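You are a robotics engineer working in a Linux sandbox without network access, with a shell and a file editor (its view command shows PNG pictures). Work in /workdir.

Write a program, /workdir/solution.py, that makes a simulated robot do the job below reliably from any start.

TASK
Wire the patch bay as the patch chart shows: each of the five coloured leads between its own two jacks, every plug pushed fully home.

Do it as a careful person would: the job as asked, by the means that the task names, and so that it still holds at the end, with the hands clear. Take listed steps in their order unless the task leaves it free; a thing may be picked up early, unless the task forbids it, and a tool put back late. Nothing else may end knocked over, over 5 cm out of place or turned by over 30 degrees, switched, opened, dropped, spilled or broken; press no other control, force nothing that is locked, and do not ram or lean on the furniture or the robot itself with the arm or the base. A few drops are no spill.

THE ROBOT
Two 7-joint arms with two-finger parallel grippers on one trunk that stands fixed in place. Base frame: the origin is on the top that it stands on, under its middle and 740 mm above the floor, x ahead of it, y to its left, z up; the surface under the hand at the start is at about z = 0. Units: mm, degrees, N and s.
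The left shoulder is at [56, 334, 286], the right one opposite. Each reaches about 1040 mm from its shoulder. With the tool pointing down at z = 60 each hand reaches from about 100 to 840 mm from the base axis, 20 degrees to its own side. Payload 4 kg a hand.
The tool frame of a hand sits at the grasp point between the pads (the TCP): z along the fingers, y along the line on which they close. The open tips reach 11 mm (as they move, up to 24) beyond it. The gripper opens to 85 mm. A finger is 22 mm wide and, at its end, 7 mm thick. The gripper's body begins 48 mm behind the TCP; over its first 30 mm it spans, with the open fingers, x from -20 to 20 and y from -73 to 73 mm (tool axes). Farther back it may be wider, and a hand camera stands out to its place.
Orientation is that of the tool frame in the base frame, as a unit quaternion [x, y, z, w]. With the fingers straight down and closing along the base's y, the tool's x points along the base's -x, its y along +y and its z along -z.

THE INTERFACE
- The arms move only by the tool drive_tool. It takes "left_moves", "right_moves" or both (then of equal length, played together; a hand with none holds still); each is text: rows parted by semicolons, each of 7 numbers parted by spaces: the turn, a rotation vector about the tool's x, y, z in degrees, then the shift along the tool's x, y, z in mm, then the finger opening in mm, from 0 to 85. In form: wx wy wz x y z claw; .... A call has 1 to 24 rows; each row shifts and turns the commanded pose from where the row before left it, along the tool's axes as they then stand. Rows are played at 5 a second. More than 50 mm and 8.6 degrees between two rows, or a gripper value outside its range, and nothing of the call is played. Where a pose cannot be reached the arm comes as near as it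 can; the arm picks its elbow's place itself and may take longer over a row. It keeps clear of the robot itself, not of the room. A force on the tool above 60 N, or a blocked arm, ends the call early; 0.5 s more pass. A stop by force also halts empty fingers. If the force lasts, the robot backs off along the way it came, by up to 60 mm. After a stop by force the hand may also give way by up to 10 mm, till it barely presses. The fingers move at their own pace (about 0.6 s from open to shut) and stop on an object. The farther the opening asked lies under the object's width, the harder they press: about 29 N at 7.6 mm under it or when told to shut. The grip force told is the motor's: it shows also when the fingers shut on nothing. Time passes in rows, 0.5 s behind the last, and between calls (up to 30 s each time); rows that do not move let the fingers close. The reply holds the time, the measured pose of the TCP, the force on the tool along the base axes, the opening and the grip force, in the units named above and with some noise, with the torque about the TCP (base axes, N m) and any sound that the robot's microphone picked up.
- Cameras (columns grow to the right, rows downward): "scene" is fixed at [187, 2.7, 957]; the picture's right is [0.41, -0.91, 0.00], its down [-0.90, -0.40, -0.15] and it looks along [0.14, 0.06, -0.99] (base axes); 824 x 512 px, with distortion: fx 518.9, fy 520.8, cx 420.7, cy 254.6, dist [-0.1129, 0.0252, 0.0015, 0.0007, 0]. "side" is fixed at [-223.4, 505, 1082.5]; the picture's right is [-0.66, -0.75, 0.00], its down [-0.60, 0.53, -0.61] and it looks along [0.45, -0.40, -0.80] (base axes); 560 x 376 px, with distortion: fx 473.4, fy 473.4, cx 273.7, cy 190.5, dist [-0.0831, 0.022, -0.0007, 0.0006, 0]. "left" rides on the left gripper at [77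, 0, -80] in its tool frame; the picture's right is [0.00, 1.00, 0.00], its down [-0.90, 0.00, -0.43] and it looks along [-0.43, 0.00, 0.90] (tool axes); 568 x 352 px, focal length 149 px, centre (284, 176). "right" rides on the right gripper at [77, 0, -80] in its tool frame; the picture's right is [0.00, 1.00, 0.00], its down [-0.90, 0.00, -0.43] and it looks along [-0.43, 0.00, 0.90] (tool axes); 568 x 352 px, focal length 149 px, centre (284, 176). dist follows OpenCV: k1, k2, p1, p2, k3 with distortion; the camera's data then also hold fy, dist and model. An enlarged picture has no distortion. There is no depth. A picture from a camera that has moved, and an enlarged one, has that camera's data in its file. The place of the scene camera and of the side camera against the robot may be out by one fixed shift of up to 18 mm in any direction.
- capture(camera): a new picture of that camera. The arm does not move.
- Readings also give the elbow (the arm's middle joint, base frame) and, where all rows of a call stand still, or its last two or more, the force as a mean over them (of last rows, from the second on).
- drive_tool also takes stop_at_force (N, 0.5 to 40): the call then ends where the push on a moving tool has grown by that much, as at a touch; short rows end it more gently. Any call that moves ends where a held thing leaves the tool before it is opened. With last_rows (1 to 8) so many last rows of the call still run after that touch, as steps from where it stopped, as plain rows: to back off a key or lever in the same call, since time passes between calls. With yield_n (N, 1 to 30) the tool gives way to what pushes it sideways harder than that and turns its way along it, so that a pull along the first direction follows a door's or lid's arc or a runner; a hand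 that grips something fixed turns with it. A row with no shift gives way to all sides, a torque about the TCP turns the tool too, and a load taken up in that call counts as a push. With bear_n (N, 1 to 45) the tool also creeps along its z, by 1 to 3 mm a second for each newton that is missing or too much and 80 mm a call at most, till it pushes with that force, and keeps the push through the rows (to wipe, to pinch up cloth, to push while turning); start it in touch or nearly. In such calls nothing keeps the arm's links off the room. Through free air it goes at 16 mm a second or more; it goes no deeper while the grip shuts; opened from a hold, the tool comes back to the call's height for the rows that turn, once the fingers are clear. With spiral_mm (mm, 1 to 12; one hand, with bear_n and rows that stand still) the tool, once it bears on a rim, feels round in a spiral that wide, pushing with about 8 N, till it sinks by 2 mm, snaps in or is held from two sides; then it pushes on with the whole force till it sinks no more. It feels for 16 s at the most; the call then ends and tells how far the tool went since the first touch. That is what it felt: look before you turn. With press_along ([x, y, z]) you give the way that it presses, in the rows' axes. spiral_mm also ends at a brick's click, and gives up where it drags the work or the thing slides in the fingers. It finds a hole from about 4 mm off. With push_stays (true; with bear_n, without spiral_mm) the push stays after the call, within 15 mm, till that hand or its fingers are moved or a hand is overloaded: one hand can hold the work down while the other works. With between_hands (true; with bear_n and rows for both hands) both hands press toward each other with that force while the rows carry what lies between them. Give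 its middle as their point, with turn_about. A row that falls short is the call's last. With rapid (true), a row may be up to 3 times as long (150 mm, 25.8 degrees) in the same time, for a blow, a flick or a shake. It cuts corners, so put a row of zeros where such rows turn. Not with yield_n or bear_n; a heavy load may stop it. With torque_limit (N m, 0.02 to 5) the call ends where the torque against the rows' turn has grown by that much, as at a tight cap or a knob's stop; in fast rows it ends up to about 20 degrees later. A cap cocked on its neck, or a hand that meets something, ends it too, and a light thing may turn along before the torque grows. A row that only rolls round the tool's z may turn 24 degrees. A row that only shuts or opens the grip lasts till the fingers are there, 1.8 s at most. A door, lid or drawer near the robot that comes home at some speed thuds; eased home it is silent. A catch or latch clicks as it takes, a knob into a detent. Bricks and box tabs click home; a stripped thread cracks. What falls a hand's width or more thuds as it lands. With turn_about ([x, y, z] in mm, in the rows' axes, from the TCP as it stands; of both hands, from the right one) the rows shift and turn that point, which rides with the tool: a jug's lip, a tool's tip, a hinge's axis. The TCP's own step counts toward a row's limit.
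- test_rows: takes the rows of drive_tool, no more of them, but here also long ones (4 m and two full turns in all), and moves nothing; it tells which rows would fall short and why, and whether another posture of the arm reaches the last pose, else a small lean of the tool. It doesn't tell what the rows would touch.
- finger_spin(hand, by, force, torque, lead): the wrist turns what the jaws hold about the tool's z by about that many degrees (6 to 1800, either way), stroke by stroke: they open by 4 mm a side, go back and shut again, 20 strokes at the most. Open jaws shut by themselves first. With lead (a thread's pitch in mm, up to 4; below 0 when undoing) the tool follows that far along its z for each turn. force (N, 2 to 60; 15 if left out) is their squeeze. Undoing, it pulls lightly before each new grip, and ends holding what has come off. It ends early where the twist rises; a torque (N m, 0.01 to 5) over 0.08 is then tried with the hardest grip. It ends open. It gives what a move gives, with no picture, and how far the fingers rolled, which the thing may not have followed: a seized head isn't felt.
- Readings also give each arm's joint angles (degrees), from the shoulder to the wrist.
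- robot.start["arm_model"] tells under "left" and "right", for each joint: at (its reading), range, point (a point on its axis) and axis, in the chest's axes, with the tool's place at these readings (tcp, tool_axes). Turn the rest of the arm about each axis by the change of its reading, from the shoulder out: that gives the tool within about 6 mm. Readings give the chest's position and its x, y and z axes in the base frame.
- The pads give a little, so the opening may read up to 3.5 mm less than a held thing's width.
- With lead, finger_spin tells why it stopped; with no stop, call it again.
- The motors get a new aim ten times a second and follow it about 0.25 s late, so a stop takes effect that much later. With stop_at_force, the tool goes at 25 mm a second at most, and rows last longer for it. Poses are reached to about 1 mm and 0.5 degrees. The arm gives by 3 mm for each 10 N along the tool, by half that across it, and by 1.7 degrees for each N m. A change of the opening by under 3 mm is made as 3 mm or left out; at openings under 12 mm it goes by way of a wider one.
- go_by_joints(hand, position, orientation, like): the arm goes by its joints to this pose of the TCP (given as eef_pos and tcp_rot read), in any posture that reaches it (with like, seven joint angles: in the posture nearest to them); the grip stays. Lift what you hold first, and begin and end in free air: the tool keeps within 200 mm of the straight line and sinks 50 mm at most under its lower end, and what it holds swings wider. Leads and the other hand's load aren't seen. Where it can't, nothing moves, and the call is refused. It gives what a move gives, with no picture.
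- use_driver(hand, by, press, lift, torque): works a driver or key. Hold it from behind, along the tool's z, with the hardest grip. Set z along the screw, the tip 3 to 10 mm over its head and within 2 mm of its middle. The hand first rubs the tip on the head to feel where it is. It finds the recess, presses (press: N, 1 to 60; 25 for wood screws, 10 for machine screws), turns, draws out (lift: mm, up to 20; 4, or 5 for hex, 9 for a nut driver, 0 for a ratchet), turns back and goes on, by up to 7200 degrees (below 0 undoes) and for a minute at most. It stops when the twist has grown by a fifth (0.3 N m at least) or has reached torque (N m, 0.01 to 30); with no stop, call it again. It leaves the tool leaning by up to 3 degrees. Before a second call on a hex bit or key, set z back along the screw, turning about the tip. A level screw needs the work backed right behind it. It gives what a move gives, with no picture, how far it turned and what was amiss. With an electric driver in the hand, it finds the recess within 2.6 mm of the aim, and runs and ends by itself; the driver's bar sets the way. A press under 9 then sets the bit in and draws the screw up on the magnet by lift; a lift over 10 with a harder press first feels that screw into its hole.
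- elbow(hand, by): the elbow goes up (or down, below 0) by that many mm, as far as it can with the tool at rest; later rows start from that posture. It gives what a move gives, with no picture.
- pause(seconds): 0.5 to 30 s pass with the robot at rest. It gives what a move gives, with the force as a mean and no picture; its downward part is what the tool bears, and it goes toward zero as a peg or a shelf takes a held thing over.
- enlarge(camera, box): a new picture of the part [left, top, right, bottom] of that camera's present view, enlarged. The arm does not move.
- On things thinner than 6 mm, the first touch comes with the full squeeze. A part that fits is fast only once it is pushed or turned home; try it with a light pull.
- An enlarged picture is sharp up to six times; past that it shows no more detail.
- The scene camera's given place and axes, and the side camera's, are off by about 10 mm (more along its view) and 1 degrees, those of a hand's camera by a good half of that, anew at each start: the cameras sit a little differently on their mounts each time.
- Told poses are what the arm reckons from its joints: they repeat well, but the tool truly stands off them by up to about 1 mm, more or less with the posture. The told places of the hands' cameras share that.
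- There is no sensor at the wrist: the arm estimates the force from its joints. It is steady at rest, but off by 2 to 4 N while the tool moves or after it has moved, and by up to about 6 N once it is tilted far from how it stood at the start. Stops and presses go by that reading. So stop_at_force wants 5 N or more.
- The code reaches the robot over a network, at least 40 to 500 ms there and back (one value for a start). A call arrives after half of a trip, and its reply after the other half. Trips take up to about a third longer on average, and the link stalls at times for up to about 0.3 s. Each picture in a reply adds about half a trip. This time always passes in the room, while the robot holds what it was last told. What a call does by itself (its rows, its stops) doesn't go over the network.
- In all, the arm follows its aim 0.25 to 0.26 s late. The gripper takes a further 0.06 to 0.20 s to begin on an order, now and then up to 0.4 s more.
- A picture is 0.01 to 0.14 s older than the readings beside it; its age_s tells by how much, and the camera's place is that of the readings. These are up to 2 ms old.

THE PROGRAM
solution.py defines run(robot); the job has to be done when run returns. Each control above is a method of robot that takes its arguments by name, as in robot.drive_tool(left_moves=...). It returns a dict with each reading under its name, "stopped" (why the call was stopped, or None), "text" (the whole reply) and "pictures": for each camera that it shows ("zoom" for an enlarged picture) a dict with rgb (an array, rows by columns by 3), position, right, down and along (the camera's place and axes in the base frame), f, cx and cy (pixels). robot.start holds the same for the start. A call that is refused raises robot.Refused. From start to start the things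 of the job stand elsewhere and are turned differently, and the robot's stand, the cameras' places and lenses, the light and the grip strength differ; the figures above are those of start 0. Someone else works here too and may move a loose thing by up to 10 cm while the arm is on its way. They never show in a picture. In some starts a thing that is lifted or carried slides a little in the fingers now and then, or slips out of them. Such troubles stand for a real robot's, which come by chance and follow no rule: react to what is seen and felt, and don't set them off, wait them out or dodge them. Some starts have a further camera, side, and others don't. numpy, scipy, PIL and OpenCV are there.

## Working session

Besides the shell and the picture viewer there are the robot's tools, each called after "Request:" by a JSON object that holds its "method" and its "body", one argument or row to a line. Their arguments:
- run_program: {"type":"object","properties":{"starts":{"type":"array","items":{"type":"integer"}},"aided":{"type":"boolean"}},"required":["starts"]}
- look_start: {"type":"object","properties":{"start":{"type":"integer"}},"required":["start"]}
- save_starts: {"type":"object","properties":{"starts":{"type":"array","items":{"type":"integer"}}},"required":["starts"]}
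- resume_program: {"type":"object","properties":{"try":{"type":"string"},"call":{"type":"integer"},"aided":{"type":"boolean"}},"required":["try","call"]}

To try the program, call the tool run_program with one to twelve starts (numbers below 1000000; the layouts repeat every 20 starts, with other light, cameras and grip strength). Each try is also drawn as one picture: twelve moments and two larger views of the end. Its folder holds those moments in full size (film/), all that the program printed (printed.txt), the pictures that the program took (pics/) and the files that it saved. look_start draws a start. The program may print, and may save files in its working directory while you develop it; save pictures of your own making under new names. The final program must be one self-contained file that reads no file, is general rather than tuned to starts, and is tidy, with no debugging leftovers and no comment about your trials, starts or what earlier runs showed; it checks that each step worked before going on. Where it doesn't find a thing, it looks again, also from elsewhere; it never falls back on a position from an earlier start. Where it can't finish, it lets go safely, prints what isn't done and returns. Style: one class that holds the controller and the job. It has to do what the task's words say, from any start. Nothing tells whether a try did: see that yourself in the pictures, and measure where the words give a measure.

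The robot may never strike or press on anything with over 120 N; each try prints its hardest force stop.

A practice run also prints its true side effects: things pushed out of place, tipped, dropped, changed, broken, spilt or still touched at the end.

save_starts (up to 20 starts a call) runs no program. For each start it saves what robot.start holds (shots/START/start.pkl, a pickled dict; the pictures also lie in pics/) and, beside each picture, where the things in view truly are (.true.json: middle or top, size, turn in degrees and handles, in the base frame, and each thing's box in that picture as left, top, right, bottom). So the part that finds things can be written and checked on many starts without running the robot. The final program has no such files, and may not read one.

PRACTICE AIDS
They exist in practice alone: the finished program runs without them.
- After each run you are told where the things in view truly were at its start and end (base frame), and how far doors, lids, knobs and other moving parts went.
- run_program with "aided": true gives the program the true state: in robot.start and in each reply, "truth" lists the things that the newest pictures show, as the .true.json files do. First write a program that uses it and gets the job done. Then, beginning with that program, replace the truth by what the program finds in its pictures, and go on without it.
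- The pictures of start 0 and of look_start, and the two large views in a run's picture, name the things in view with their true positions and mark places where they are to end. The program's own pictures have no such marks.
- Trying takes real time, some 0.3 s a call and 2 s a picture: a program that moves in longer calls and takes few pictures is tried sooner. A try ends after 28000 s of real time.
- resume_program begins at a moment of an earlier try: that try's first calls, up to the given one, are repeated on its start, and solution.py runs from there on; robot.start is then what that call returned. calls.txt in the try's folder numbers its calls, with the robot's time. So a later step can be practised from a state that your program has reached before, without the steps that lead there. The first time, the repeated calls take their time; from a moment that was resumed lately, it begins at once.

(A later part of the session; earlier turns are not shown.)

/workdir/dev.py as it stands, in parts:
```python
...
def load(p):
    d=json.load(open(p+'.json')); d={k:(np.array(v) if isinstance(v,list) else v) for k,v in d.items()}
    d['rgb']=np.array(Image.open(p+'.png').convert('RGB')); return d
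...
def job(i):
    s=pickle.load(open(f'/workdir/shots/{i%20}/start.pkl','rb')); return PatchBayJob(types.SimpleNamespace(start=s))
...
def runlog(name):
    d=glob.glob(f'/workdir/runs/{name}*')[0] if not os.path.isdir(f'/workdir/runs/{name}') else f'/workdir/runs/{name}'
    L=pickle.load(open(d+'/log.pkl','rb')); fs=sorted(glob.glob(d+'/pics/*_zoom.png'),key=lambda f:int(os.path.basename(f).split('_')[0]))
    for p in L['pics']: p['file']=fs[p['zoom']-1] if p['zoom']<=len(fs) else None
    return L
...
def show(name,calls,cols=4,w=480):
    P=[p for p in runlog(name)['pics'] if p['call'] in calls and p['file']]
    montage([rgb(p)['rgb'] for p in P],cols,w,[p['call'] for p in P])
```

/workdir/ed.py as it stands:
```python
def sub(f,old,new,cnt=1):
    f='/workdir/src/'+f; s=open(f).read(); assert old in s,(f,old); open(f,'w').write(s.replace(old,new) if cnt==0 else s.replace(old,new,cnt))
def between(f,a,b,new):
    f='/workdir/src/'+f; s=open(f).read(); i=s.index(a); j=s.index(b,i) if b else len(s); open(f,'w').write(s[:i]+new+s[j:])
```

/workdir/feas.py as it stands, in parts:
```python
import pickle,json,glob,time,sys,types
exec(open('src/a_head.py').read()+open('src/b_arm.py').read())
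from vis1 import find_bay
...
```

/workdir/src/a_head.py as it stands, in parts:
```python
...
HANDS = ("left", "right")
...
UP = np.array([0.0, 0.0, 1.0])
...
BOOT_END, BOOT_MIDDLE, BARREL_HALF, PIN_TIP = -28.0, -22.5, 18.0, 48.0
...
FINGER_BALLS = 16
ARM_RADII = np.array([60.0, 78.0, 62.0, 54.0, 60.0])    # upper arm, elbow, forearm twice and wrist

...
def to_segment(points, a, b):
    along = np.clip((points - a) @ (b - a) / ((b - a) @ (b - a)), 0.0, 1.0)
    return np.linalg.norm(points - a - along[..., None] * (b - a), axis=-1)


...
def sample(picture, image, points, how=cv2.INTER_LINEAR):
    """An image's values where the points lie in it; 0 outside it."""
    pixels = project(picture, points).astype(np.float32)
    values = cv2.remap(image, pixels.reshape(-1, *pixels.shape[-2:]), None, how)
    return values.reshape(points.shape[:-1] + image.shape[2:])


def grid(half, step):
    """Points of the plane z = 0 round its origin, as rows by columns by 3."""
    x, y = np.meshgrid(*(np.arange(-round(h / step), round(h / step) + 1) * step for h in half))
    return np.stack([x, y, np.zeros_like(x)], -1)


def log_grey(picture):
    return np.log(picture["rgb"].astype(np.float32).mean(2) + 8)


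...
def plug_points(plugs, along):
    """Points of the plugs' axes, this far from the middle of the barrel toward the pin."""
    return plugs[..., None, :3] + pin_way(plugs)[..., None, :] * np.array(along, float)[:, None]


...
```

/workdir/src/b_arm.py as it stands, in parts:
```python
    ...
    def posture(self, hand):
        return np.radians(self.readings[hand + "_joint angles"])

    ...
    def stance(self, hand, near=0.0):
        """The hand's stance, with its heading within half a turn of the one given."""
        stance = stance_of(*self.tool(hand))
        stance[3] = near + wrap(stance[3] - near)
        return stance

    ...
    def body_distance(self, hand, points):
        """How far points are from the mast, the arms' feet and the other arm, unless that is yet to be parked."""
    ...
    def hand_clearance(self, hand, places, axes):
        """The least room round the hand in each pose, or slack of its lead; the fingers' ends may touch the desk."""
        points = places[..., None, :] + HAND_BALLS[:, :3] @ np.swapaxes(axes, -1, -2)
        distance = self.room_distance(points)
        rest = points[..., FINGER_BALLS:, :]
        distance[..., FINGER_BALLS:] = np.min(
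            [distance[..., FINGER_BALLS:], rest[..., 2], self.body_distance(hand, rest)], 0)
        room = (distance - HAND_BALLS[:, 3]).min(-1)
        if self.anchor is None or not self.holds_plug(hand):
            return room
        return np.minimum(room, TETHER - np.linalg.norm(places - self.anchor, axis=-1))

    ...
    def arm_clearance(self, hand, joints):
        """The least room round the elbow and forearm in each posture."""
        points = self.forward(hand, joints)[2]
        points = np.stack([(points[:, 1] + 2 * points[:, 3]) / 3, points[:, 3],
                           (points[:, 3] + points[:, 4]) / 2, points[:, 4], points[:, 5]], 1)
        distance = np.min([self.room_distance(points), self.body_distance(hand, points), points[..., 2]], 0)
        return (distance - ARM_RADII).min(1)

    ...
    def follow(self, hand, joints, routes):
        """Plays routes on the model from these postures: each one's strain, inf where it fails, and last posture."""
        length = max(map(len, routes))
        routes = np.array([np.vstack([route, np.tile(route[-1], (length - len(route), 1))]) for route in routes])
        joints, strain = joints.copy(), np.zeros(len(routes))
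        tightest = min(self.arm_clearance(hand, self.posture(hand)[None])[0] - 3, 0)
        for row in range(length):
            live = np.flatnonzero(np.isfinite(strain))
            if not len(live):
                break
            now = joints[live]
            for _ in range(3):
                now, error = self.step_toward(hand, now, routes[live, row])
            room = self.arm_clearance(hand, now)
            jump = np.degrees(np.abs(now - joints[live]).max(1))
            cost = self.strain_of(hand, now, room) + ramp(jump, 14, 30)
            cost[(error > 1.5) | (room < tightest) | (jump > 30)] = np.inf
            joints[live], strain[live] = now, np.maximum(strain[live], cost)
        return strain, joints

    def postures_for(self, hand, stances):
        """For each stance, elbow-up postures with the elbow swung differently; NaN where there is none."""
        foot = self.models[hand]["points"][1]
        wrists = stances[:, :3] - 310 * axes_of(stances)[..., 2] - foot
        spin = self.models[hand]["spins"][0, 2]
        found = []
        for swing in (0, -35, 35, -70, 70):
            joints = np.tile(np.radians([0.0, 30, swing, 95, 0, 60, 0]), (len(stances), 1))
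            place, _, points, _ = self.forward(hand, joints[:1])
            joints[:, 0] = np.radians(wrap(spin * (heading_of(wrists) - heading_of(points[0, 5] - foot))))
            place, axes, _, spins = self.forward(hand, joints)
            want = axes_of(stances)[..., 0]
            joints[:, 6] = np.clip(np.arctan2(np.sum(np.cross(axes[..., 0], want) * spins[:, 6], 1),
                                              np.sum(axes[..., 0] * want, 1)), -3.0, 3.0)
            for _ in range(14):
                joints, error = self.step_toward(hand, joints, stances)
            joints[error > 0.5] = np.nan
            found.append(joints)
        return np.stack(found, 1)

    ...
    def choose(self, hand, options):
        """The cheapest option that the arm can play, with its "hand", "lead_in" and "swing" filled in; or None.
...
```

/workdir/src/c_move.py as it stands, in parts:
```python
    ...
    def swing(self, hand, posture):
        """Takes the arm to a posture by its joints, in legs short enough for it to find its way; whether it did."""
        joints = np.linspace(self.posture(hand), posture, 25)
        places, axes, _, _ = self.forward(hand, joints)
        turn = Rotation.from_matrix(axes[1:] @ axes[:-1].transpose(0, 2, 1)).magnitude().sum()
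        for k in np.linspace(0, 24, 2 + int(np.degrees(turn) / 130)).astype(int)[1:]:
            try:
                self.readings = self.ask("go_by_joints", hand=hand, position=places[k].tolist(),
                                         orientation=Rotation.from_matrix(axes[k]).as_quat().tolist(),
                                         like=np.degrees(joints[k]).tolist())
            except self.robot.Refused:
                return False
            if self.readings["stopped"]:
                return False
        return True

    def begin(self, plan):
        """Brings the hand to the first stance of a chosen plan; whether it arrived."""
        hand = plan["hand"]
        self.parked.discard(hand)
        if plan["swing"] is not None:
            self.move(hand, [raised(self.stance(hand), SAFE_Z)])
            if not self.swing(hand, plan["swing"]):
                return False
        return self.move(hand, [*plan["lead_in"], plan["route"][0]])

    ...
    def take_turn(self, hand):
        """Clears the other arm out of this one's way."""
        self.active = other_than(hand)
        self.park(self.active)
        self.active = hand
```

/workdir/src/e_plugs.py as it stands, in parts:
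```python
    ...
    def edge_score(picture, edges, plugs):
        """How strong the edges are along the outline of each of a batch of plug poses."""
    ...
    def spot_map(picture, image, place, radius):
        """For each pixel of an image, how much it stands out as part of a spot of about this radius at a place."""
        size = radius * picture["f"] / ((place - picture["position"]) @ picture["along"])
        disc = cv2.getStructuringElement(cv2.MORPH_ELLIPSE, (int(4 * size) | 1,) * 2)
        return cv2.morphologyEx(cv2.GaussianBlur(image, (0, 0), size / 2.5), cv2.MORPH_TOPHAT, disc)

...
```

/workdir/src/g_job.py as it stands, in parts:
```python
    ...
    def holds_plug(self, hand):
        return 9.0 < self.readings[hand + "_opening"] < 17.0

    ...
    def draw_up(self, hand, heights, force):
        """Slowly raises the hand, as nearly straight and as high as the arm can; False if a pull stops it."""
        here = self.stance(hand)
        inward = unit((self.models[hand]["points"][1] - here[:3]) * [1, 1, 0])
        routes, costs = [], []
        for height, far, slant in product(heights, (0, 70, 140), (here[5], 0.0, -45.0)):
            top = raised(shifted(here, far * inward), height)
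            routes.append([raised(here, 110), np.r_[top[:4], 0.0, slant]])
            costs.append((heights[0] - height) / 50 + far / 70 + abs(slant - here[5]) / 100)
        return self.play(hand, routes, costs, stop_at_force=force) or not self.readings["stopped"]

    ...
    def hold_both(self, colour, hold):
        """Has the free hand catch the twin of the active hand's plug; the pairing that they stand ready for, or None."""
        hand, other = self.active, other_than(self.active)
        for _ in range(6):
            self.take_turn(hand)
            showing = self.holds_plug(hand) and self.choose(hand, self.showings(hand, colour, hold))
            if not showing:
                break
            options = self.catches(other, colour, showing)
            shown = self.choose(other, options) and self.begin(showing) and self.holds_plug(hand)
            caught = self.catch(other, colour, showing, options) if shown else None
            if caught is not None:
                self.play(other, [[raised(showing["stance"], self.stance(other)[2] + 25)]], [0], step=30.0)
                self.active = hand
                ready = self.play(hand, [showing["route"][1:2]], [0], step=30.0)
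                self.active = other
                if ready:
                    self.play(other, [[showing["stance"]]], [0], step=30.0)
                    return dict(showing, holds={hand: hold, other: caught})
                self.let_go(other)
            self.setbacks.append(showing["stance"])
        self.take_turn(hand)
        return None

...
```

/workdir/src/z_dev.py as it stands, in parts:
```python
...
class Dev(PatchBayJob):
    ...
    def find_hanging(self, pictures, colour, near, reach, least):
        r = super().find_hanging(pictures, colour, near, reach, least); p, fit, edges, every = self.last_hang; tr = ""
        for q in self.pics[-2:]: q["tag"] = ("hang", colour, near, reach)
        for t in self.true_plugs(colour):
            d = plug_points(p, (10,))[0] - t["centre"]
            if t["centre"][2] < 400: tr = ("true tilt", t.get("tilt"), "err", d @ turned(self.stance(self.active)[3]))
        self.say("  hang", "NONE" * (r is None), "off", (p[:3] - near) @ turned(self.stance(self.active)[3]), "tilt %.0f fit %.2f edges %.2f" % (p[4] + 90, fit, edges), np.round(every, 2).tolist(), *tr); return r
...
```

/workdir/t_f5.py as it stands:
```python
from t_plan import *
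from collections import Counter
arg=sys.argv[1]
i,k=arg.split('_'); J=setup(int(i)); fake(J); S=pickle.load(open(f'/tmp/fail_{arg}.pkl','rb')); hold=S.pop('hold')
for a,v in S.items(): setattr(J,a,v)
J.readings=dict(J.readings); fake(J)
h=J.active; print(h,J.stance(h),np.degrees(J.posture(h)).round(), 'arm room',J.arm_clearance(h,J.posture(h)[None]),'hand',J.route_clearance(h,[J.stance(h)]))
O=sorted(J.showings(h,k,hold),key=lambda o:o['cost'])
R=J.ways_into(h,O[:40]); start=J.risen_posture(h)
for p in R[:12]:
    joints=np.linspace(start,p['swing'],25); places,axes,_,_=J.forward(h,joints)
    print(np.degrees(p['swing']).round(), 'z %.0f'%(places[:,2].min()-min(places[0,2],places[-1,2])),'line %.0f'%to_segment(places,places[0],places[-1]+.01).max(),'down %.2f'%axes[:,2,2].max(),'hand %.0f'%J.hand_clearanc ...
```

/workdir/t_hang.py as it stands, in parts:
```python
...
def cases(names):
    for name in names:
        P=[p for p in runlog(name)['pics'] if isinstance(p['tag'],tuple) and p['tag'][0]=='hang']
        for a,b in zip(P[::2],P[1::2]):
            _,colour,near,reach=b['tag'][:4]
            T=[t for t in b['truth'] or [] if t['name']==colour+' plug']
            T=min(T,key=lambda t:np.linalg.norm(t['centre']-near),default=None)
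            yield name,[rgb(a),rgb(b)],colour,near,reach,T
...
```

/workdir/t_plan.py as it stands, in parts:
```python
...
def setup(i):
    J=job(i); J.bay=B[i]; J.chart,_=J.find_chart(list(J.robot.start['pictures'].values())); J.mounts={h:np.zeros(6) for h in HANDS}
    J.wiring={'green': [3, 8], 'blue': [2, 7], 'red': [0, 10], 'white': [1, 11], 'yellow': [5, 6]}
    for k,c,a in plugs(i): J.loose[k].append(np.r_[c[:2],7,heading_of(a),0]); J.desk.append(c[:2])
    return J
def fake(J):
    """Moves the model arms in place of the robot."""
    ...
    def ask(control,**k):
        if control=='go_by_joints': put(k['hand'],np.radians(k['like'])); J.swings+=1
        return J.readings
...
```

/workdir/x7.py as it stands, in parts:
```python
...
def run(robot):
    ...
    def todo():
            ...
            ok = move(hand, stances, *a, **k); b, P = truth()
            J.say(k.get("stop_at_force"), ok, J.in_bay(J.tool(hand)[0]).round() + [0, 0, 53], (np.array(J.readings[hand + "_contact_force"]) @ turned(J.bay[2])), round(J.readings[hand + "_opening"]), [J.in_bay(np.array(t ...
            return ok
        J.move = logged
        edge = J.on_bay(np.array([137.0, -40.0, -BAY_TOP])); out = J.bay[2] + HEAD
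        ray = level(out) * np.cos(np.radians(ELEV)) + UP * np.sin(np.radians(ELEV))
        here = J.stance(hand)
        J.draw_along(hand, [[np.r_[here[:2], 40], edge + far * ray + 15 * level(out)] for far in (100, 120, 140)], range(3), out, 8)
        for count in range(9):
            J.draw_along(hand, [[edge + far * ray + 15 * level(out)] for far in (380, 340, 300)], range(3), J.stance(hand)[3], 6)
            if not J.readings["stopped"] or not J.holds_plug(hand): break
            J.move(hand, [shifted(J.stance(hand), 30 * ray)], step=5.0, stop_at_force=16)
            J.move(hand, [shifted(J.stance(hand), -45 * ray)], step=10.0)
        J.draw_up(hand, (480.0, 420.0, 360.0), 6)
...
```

```bash
cd /workdir && export OMP_NUM_THREADS=1 OPENBLAS_NUM_THREADS=1; cat > t_f6.py <<'EOF'
from t_plan import *
for i in map(int,sys.argv[1:]):
    J=setup(i); fake(J)
    for h in HANDS: J.take_turn(h)
    print(i,[(J.stance(h).round().tolist(),np.degrees(J.posture(h)).round().tolist()) for h in HANDS])
    J.take_turn('left'); print('  ',[(J.stance(h).round().tolist(),np.degrees(J.posture(h)).round().tolist()) for h in HANDS])
EOF
python t_f6.py 7 1 2 0; python t_f5.py 7_white; python - <<'EOF'
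from t_plan import *
S=pickle.load(open('/tmp/fail_7_white.pkl','rb')); print({h:np.round(S['readings'][h+'_joint angles']) for h in HANDS},{h:np.round(S['readings'][h+'_eef_pos']) for h in HANDS},len(S['setbacks']),S['parked'])
EOF
```

```text
7 [([126.0, 586.0, 400.0, -180.0, -0.0, 0.0], [-25.0, -11.0, 41.0, 97.0, 7.0, 92.0, -115.0]), ([289.0, -203.0, 400.0, 180.0, 0.0, -0.0], [42.0, -8.0, 11.0, 96.0, 1.0, 91.0, 149.0])]
   [([126.0, 586.0, 400.0, -180.0, -0.0, 0.0], [-25.0, -11.0, 41.0, 97.0, 7.0, 92.0, -115.0]), ([289.0, -203.0, 400.0, 180.0, 0.0, -0.0], [42.0, -8.0, 11.0, 96.0, 1.0, 91.0, 149.0])]
1 [([126.0, 586.0, 400.0, -180.0, -0.0, 0.0], [-27.0, -11.0, 39.0, 97.0, 7.0, 92.0, -114.0]), ([289.0, -204.0, 400.0, 180.0, -0.0, -0.0], [34.0, -7.0, 5.0, 96.0, 1.0, 91.0, 150.0])]
   [([126.0, 586.0, 400.0, -180.0, -0.0, 0.0], [-27.0, -11.0, 39.0, 97.0, 7.0, 92.0, -114.0]), ([289.0, -204.0, 400.0, 180.0, -0.0, -0.0], [34.0, -7.0, 5.0, 96.0, 1.0, 91.0, 150.0])]
2 [([129.0, 586.0, 400.0, 180.0, 0.0, 0.0], [-34.0, -9.0, 34.0, 96.0, 5.0, 91.0, -113.0]), ([248.0, -150.0, 400.0, 180.0, -0.0, -0.0], [46.0, -7.0, 2.0, 96.0, 0.0, 91.0, 136.0])]
   [([129.0, 586.0, 400.0, 180.0, 0.0, 0.0], [-34.0, -9.0, 34.0, 96.0, 5.0, 91.0, -113.0]), ([248.0, -150.0, 400.0, 180.0, -0.0, -0.0], [46.0, -7.0, 2.0, 96.0, 0.0, 91.0, 136.0])]
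0 [([123.0, 585.0, 400.0, -60.0, -0.0, -0.0], [-77.0, -7.0, -1.0, 96.0, -0.0, 91.0, 136.0]), ([128.0, -587.0, 400.0, 60.0, -0.0, -0.0], [-50.0, -8.0, 21.0, 96.0, 3.0, 91.0, 131.0])]
   [([123.0, 585.0, 400.0, -60.0, -0.0, -0.0], [-77.0, -7.0, -1.0, 96.0, -0.0, 91.0, 136.0]), ([128.0, -587.0, 400.0, 60.0, -0.0, -0.0], [-50.0, -8.0, 21.0, 96.0, 3.0, 91.0, 131.0])]
left [518.06 427.67 480.   142.    -0.   -45.  ] [-11.   8.  34.  84. -49.  84. -95.] arm room [165.63] hand 359.54823728448565
{'left': array([-11.,   8.,  34.,  84., -49.,  84., -95.]), 'right': array([ -74.,  -30.,  -56.,   95.,  155., -102.,  -79.])} {'left': array([518., 428., 480.]), 'right': array([ 289., -203.,  400.])} 6 {'right'}Traceback (most recent call last):
  File "/workdir/t_f5.py", line 11, in <module>
    joints=np.linspace(start,p['swing'],25); places,axes,_,_=J.forward(h,joints)
    delta = np.subtract(stop, start, dtype=type(dt))
TypeError: unsupported operand type(s) for -: 'NoneType' and 'float'
```

```bash
cd /workdir && pkill -f t_plan.py; export OMP_NUM_THREADS=1 OPENBLAS_NUM_THREADS=1; cat > /tmp/e1.py <<'EOF'
from ed import *
sub('b_arm.py','''        distance[..., FINGER_BALLS:] = np.min(
            [distance[..., FINGER_BALLS:], rest[..., 2], self.body_distance(hand, rest)], 0)
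''','''        shoulder = self.models[hand]["points"][1]
        distance[..., FINGER_BALLS:] = np.min([distance[..., FINGER_BALLS:], rest[..., 2], self.body_distance(hand, rest),
                                               to_segment(rest, shoulder, shoulder + 300 * UP) - 65], 0)
''')
sub('b_arm.py','''        tightest = min(self.arm_clearance(hand, self.posture(hand)[None])[0] - 3, 0)
        for row''','''        tightest = min(self.arm_clearance(hand, self.posture(hand)[None])[0] - 3, 0)
        overbent = np.minimum(joints[:, 5] - 0.1, WRIST_OVERBENT)
        for row''')
sub('b_arm.py','''(room < tightest) | (jump > 30)] = np.inf''','''(room < tightest) | (jump > 30) | (now[:, 5] < overbent[live])] = np.inf''')
sub('b_arm.py','''            joints[error > 0.5] = np.nan''','''            joints[(error > 0.5) | (joints[:, 5] < WRIST_OVERBENT)] = np.nan''')
sub('a_head.py','''ARM_RADII =''','''WRIST_OVERBENT = np.radians(-20.0)      # from beyond this the wrist can't swing back with the hand pointing down
ARM_RADII =''')
between('c_move.py','        turn = Rotation.from_matrix(axes[1:]','    def begin(self, plan):','''        turn = Rotation.from_matrix(axes[1:] @ axes[:-1].transpose(0, 2, 1)).magnitude().sum()
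        done, leg = 0, 24 // min(1 + int(np.degrees(turn) / 130), 4)
        while done < 24 and leg > 1:
            k = min(done + leg, 24)
            try:
                self.readings = self.ask("go_by_joints", hand=hand, position=places[k].tolist(),
                                         orientation=Rotation.from_matrix(axes[k]).as_quat().tolist(),
                                         like=np.degrees(joints[k]).tolist())
            except self.robot.Refused:
                leg //= 2
                continue
            if self.readings["stopped"]:
                return False
            done = k
        return done == 24

''')
sub('g_job.py','''        for height, far, slant in product(heights, (0, 70, 140), (here[5], 0.0, -45.0)):''','''        for height, far, slant in product(heights, (0, 70, 140, -70), (here[5], 0.0, -45.0)):''')
sub('g_job.py','''(heights[0] - height) / 50 + far / 70 +''','''(heights[0] - height) / 50 + abs(far) / 70 +''')
sub('g_job.py','''        for _ in range(6):
            self.take_turn(hand)
            showing =''','''        for count in range(9):
            self.take_turn(hand)
            showing =''')
sub('g_job.py','''            shown = self.choose(other, options) and self.begin(showing) and self.holds_plug(hand)
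''','''            trial = self.choose(other, options)
            shown = trial and trial["cost"] < 6.5 + count and self.begin(showing) and self.holds_plug(hand)
''')
EOF
PYTHONPATH=. python /tmp/e1.py && ./build.sh; rm -f /tmp/fail_*; (ORD=gwrby nohup nice python t_plan.py 7 1 5 11 > /tmp/p1.txt 2>&1 &  ORD=wrgby nohup nice python t_plan.py 2 8 13 15 > /tmp/p2.txt 2>&1 & ) ; cat t_hang.py | head -40; python - <<'EOF'
from dev import *
L=runlog('035_start42')
print([(p['call'],p['tag'] and p['tag'][0]) for p in L['pics'] if 60<p['call']<110])
show('035_start42',[78,80,89,91,101,103],cols=2,w=700)
EOF
grep -n "hang\|show" runs/035_start42/printed.txt | head -9 | cut -c1-200
```

```text
from dev import *
def cases(names):
    for name in names:
        P=[p for p in runlog(name)['pics'] if isinstance(p['tag'],tuple) and p['tag'][0]=='hang']
        for a,b in zip(P[::2],P[1::2]):
            _,colour,near,reach=b['tag'][:4]
            T=[t for t in b['truth'] or [] if t['name']==colour+' plug']
            T=min(T,key=lambda t:np.linalg.norm(t['centre']-near),default=None)
            yield name,[rgb(a),rgb(b)],colour,near,reach,T
if __name__=='__main__':
    J=job(1)
    for name,pics,colour,near,reach,T in cases(sys.argv[1:]):
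        t0=time.time(); r=J.find_hanging(pics,colour,near,reach,1.3); p,fit,edges,every=J.last_hang
        print(name[-7:],pics[1]['call'],colour,reach,'NONE'*(r is None),'tilt %.0f/%s fit %.2f edges %.2f'%(p[4]+90,T and T['tilt'],fit,edges),np.round(every,2).tolist(),'err',T and plug_points(p,(10,))[0]-T['centre'],'%.1fs'%(time.time()-t0))
[(61, None), (63, None), (64, None), (78, 'hang'), (80, 'hang'), (89, 'hang'), (91, 'hang'), (99, 'hang'), (101, 'hang'), (103, 'hang'), (105, 'hang')]
9:[72 t239 r555]  show right first right {'r': (11, 75, 55, ''), 'l': (1, -135, 45, '')} cost 1.5 heads 75/-129 z 165 slant -45 swing 
10:[80 t252 r574]   hang NONE off [ 73.  -92.5  59. ] tilt 39 fit 0.42 edges 1.13 [1.0, 1.03, 1.03, 1.08, 1.12, 1.13] true tilt 31 err [ 81.9 -55.7  35.2]
12:[83 t265 r589]  show right first right {'r': (11, 75, 55, ''), 'l': (1, -120, 45, '')} cost 1.0 heads 75/-101 z 245 slant -45  
13:[91 t279 r613]   hang NONE off [  6.  -64.3 -47.8] tilt 48 fit 0.08 edges 1.25 [0.97, 1.01, 1.13, 1.16, 1.24, 1.25] true tilt 31 err [  6.  -29.8 -69.5]
15:[94 t292 r629]  show right first right {'r': (11, 75, 55, ''), 'l': (1, -135, 45, '')} cost 1.2 heads 35/-129 z 245 slant -45  
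16:[101 t304 r646]   hang  off [-19.7 -27.1  25.7] tilt 31 fit 0.12 edges 1.71 [1.3, 1.47, 1.53, 1.71, 1.71, 1.71] true tilt 31 err [0.1 0.9 1.1]
17:[105 t311 r657]   hang  off [-1.1 -0.3 -0.8] tilt 31 fit 0.42 edges 2.14 [1.12, 2.14, 2.14, 2.14, 2.14, 2.14] true tilt 31 err [-1.   0.7  0.3]
23:[142 t402 r793]  show left first left {'l': (0, -135, 45, ''), 'r': (10, 90, 45, '')} cost 1.1 heads -135/36 z 245 slant -45  
24:[150 t418 r826]   hang  off [  7.4 -10.1   6.7] tilt 3 fit 1.11 edges 2.13 [2.13, 2.13, 2.13, 2.13, 2.13, 2.13] true tilt 3 err [-0.6 -0.3 -0.3]
```

View /workdir/v/a.png

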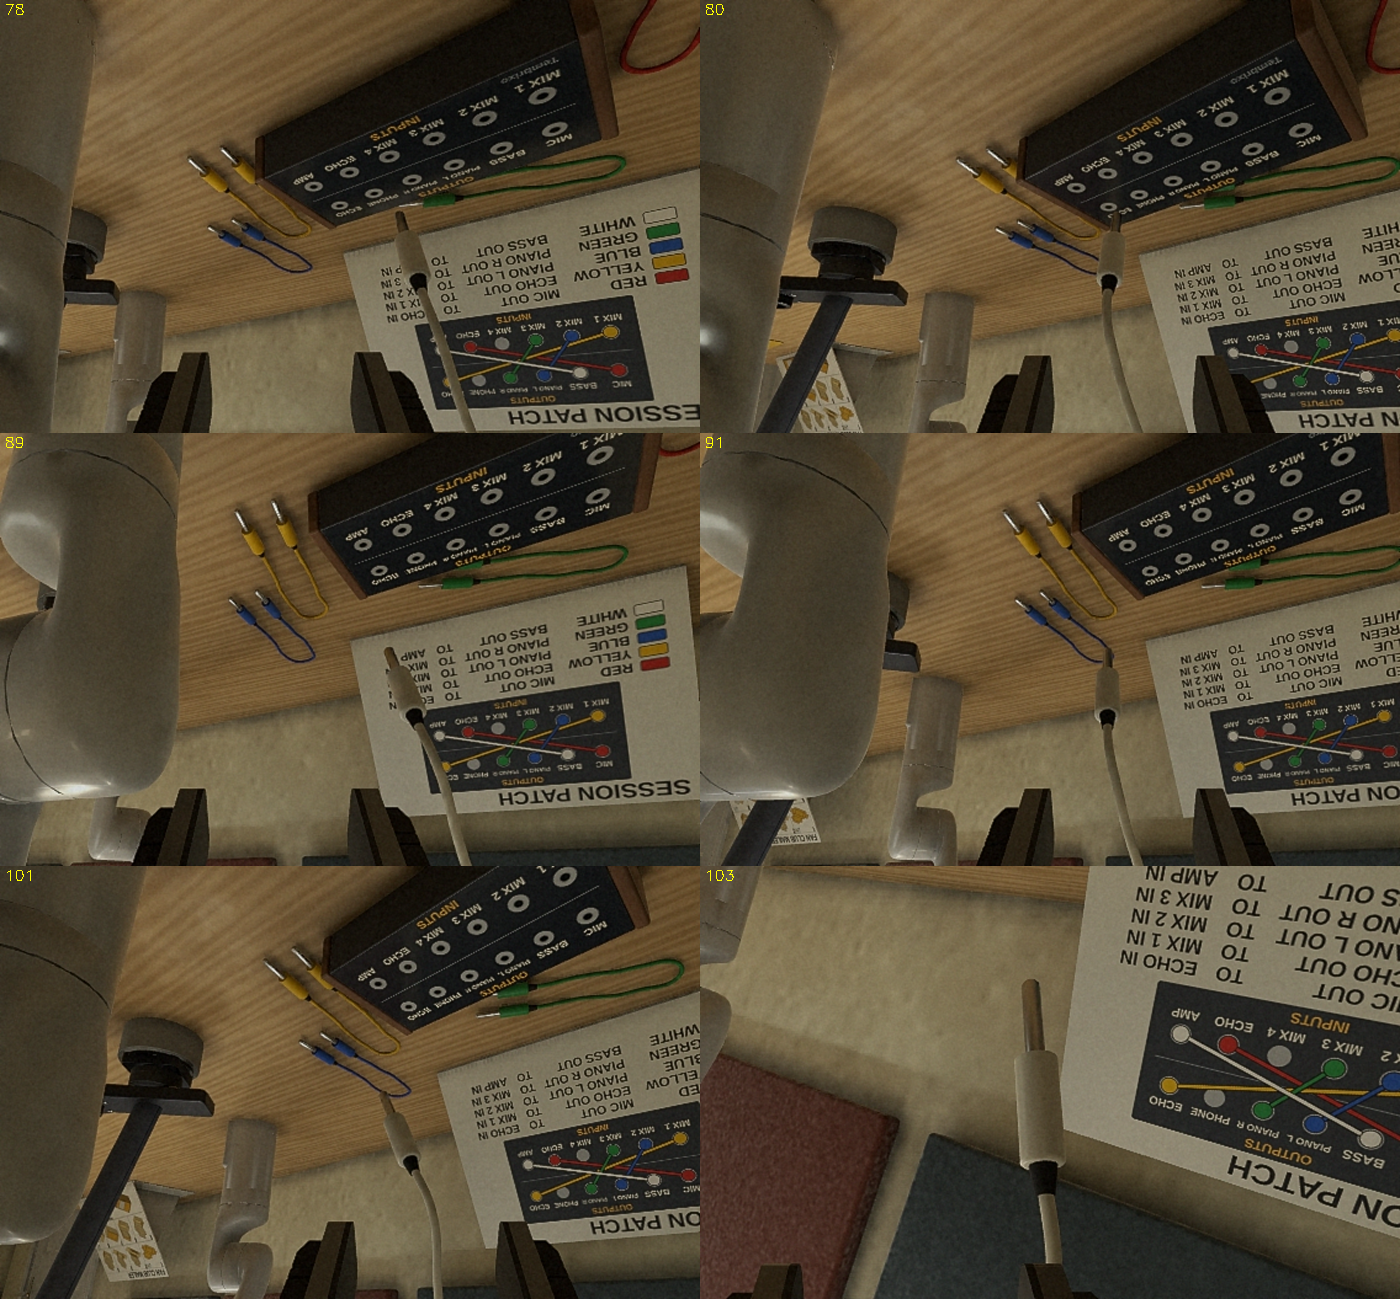

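```bash
cd /workdir && export OMP_NUM_THREADS=1 OPENBLAS_NUM_THREADS=1; cat > t_h4.py <<'EOF'
from t_hang import *
J=job(1)
for name,pics,colour,near,reach,T in cases(sys.argv[1:]):
    if colour!='white' or reach<50: continue
    c=np.array(T['centre'],float)
    r=J.find_hanging(pics,colour,c,12.0,1.0); p,fit,edges,every=J.last_hang
    boots=[J.spot_map(q,-log_grey(q),near,3.8) for q in pics]
    b=plug_points(p,[BOOT_MIDDLE])
    space=near+grid((reach,reach),3).reshape(-1,1,3)+np.outer(np.arange(-0.7*reach,reach,3),UP)-BOOT_MIDDLE*UP
    marks=np.min([sample(q,im,space) for q,im in zip(pics,boots)],0).ravel(); spots=space.reshape(-1,3)
    rank=None
    for k in range(300):
        s=spots[np.argmax(marks)]
        if np.linalg.norm(s-b[0])<6: rank=(k,marks.max()); break
        marks[np.linalg.norm(spots-s,axis=1)<7]=0
    print(name,pics[1]['call'],'near truth: fit %.2f edges %.2f'%(fit,edges),'err',plug_points(p,(10,))[0]-c,'boot',[float(sample(q,im,b[None])[0,0]) for q,im in zip(pics,boots)],'rank',rank, [round(float(J.edge_score(q,q['edges'][1],p[None])[0]),2) for q in pics],[round(float(J.edge_score(q,q['edges'][0],p[None])[0]),2) for q in pics])
EOF
python t_h4.py 035_start42 035_start40 035_start45 035_start46 025_start28 025_start30
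```

```text
035_start42 80 near truth: fit 0.11 edges 1.33 err [ 2.43  1.99 -0.81] boot [1.8308167457580566, 1.7041866779327393] rank (1, np.float32(1.781646)) [0.99, 0.99] [0.85, 0.93]
035_start42 91 near truth: fit 0.05 edges 1.54 err [-0.04 -1.21  0.45] boot [1.576253056526184, 1.6665215492248535] rank (0, np.float32(1.7628905)) [1.35, 1.09] [1.36, 1.06]
035_start42 101 near truth: fit 0.13 edges 1.71 err [-1.01  0.35  1.19] boot [1.326596736907959, 1.7995492219924927] rank (0, np.float32(1.4573135)) [1.48, 1.24] [1.43, 1.14]
035_start40 228 near truth: fit 0.49 edges 1.97 err [-3.85  0.47  2.08] boot [1.7151612043380737, 1.5612642765045166] rank (0, np.float32(1.654762)) [1.56, 1.66] [1.32, 1.53]
035_start40 238 near truth: fit 0.45 edges 1.94 err [-2.1   2.2   1.55] boot [1.8539457321166992, 1.5432990789413452] rank (0, np.float32(1.6560227)) [1.42, 1.51] [1.21, 1.42]
035_start45 87 near truth: fit 0.84 edges 2.33 err [ 1.17 -1.2  -1.43] boot [0.9829725623130798, 1.1639070510864258] rank (0, np.float32(1.118141)) [1.83, 1.56] [1.96, 1.65]
035_start46 307 near truth: fit 0.66 edges 2.03 err [ 2.23 -0.3   0.54] boot [1.3754087686538696, 1.1859729290008545] rank (7, np.float32(0.6036839)) [1.5, 1.43] [1.51, 1.54]
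025_start28 75 near truth: fit 0.90 edges 2.29 err [ 1.53 -1.16 -1.38] boot [0.7611836194992065, 1.1289010047912598] rank (2, np.float32(0.77335614)) [1.64, 1.61] [1.68, 1.62]
025_start30 237 near truth: fit 0.95 edges 2.07 err [-1.37 -4.14  2.48] boot [1.2523351907730103, 1.311118721961975] rank (0, np.float32(1.2832711)) [1.49, 1.29] [1.56, 1.4]
```

```bash
cd /workdir; cat /tmp/p1.txt | tail -60; echo ------; cat /tmp/p2.txt | tail -60; ps aux | grep t_plan | head
```

```text
start 7
  green  l c1.2 a45 r0 h3 lift420 | show first l j8 c1.8 -135/15 z245 s-45 sw | catch c4.2 35>35 a45  | in8 -135  | in3 15 SETB2 23s
  white  l c1.7 a55 r0 h-78 lift480 | show first l j1 c0.7 -120/42 z245 s-45 | catch c3.2 22>22 a45  | in1 -120  | in11 45  16s
  red    l c0.1 a45 r0 h-100 lift480 | show first l j0 c3.9 -135/42 z245 s-45 | catch c5.8 22>2 a35  | in0 -135  | in10 75  9s
  blue   r c0.5 a45 r0 h-64 lift480 | show first r j2 c2.9 35/-122 z245 s-45 sw | catch c0.3 -122>-122 a45  | in2 75  | in7 -120  7s
  yellow l c1.5 a55 r0 h-100 lift480 | show first l j6 c1.7 -120/42 z245 s-45 sw NOWAY | show first l j6 c0.4 -135/42 z165 s-45 | catch c2.7 22>2 a45  | in6 -135 RESWING | in5 30 SETB1 11s
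start 1
------
start 2
  white  l c2.6 a66 r0 h-84 lift480 | show first l j1 c0.7 -105/36 z245 s-45 | catch c3.9 16>36 a35  | in1 -105  | in11 45 SETB1 11s
  red    l c0.1 a45 r0 h-107 lift480 | show first l j0 c1.3 -120/36 z245 s-45 | catch c3.5 16>16 a45  | in0 -120  | in10 90  17s
  green  l c1.8 a55 r0 h-25 lift480 | show first l j8 c2.8 -120/64 z205 s-10 sw | catch c3.4 24>24 a45  | in8 -120  | in3 60  14s
  blue   r c2.0 a66 r0 h-96 lift480 | show first r j2 c9.0 35/-101 z245 s-45 sw | catch c0.6 -101>-101 a45 | show first l j7 c1.0 -120/64 z245 s-45 | catch c4.3 24>24 a45  | in7 -120  | in2 90  10s
  yellow r c1.2 a45 r0 h-101 lift480 | show first r j5 c1.4 60/-128 z165 s-45 sw | catch c0.3 -128>-128 a45  | in5 60  | in6 -135  7s
start 8
  white  l c1.6 a66 r0 h-77 lift480 | show first l j1 c0.7 -105/42 z205 s-45 | catch c3.9 22>22 a45  | in1 -105 RESWING | in11 75 SETB1 12s
agent     9069  0.0  0.0   4320  2692 ?        S    21:22   0:00 grep t_plan
```

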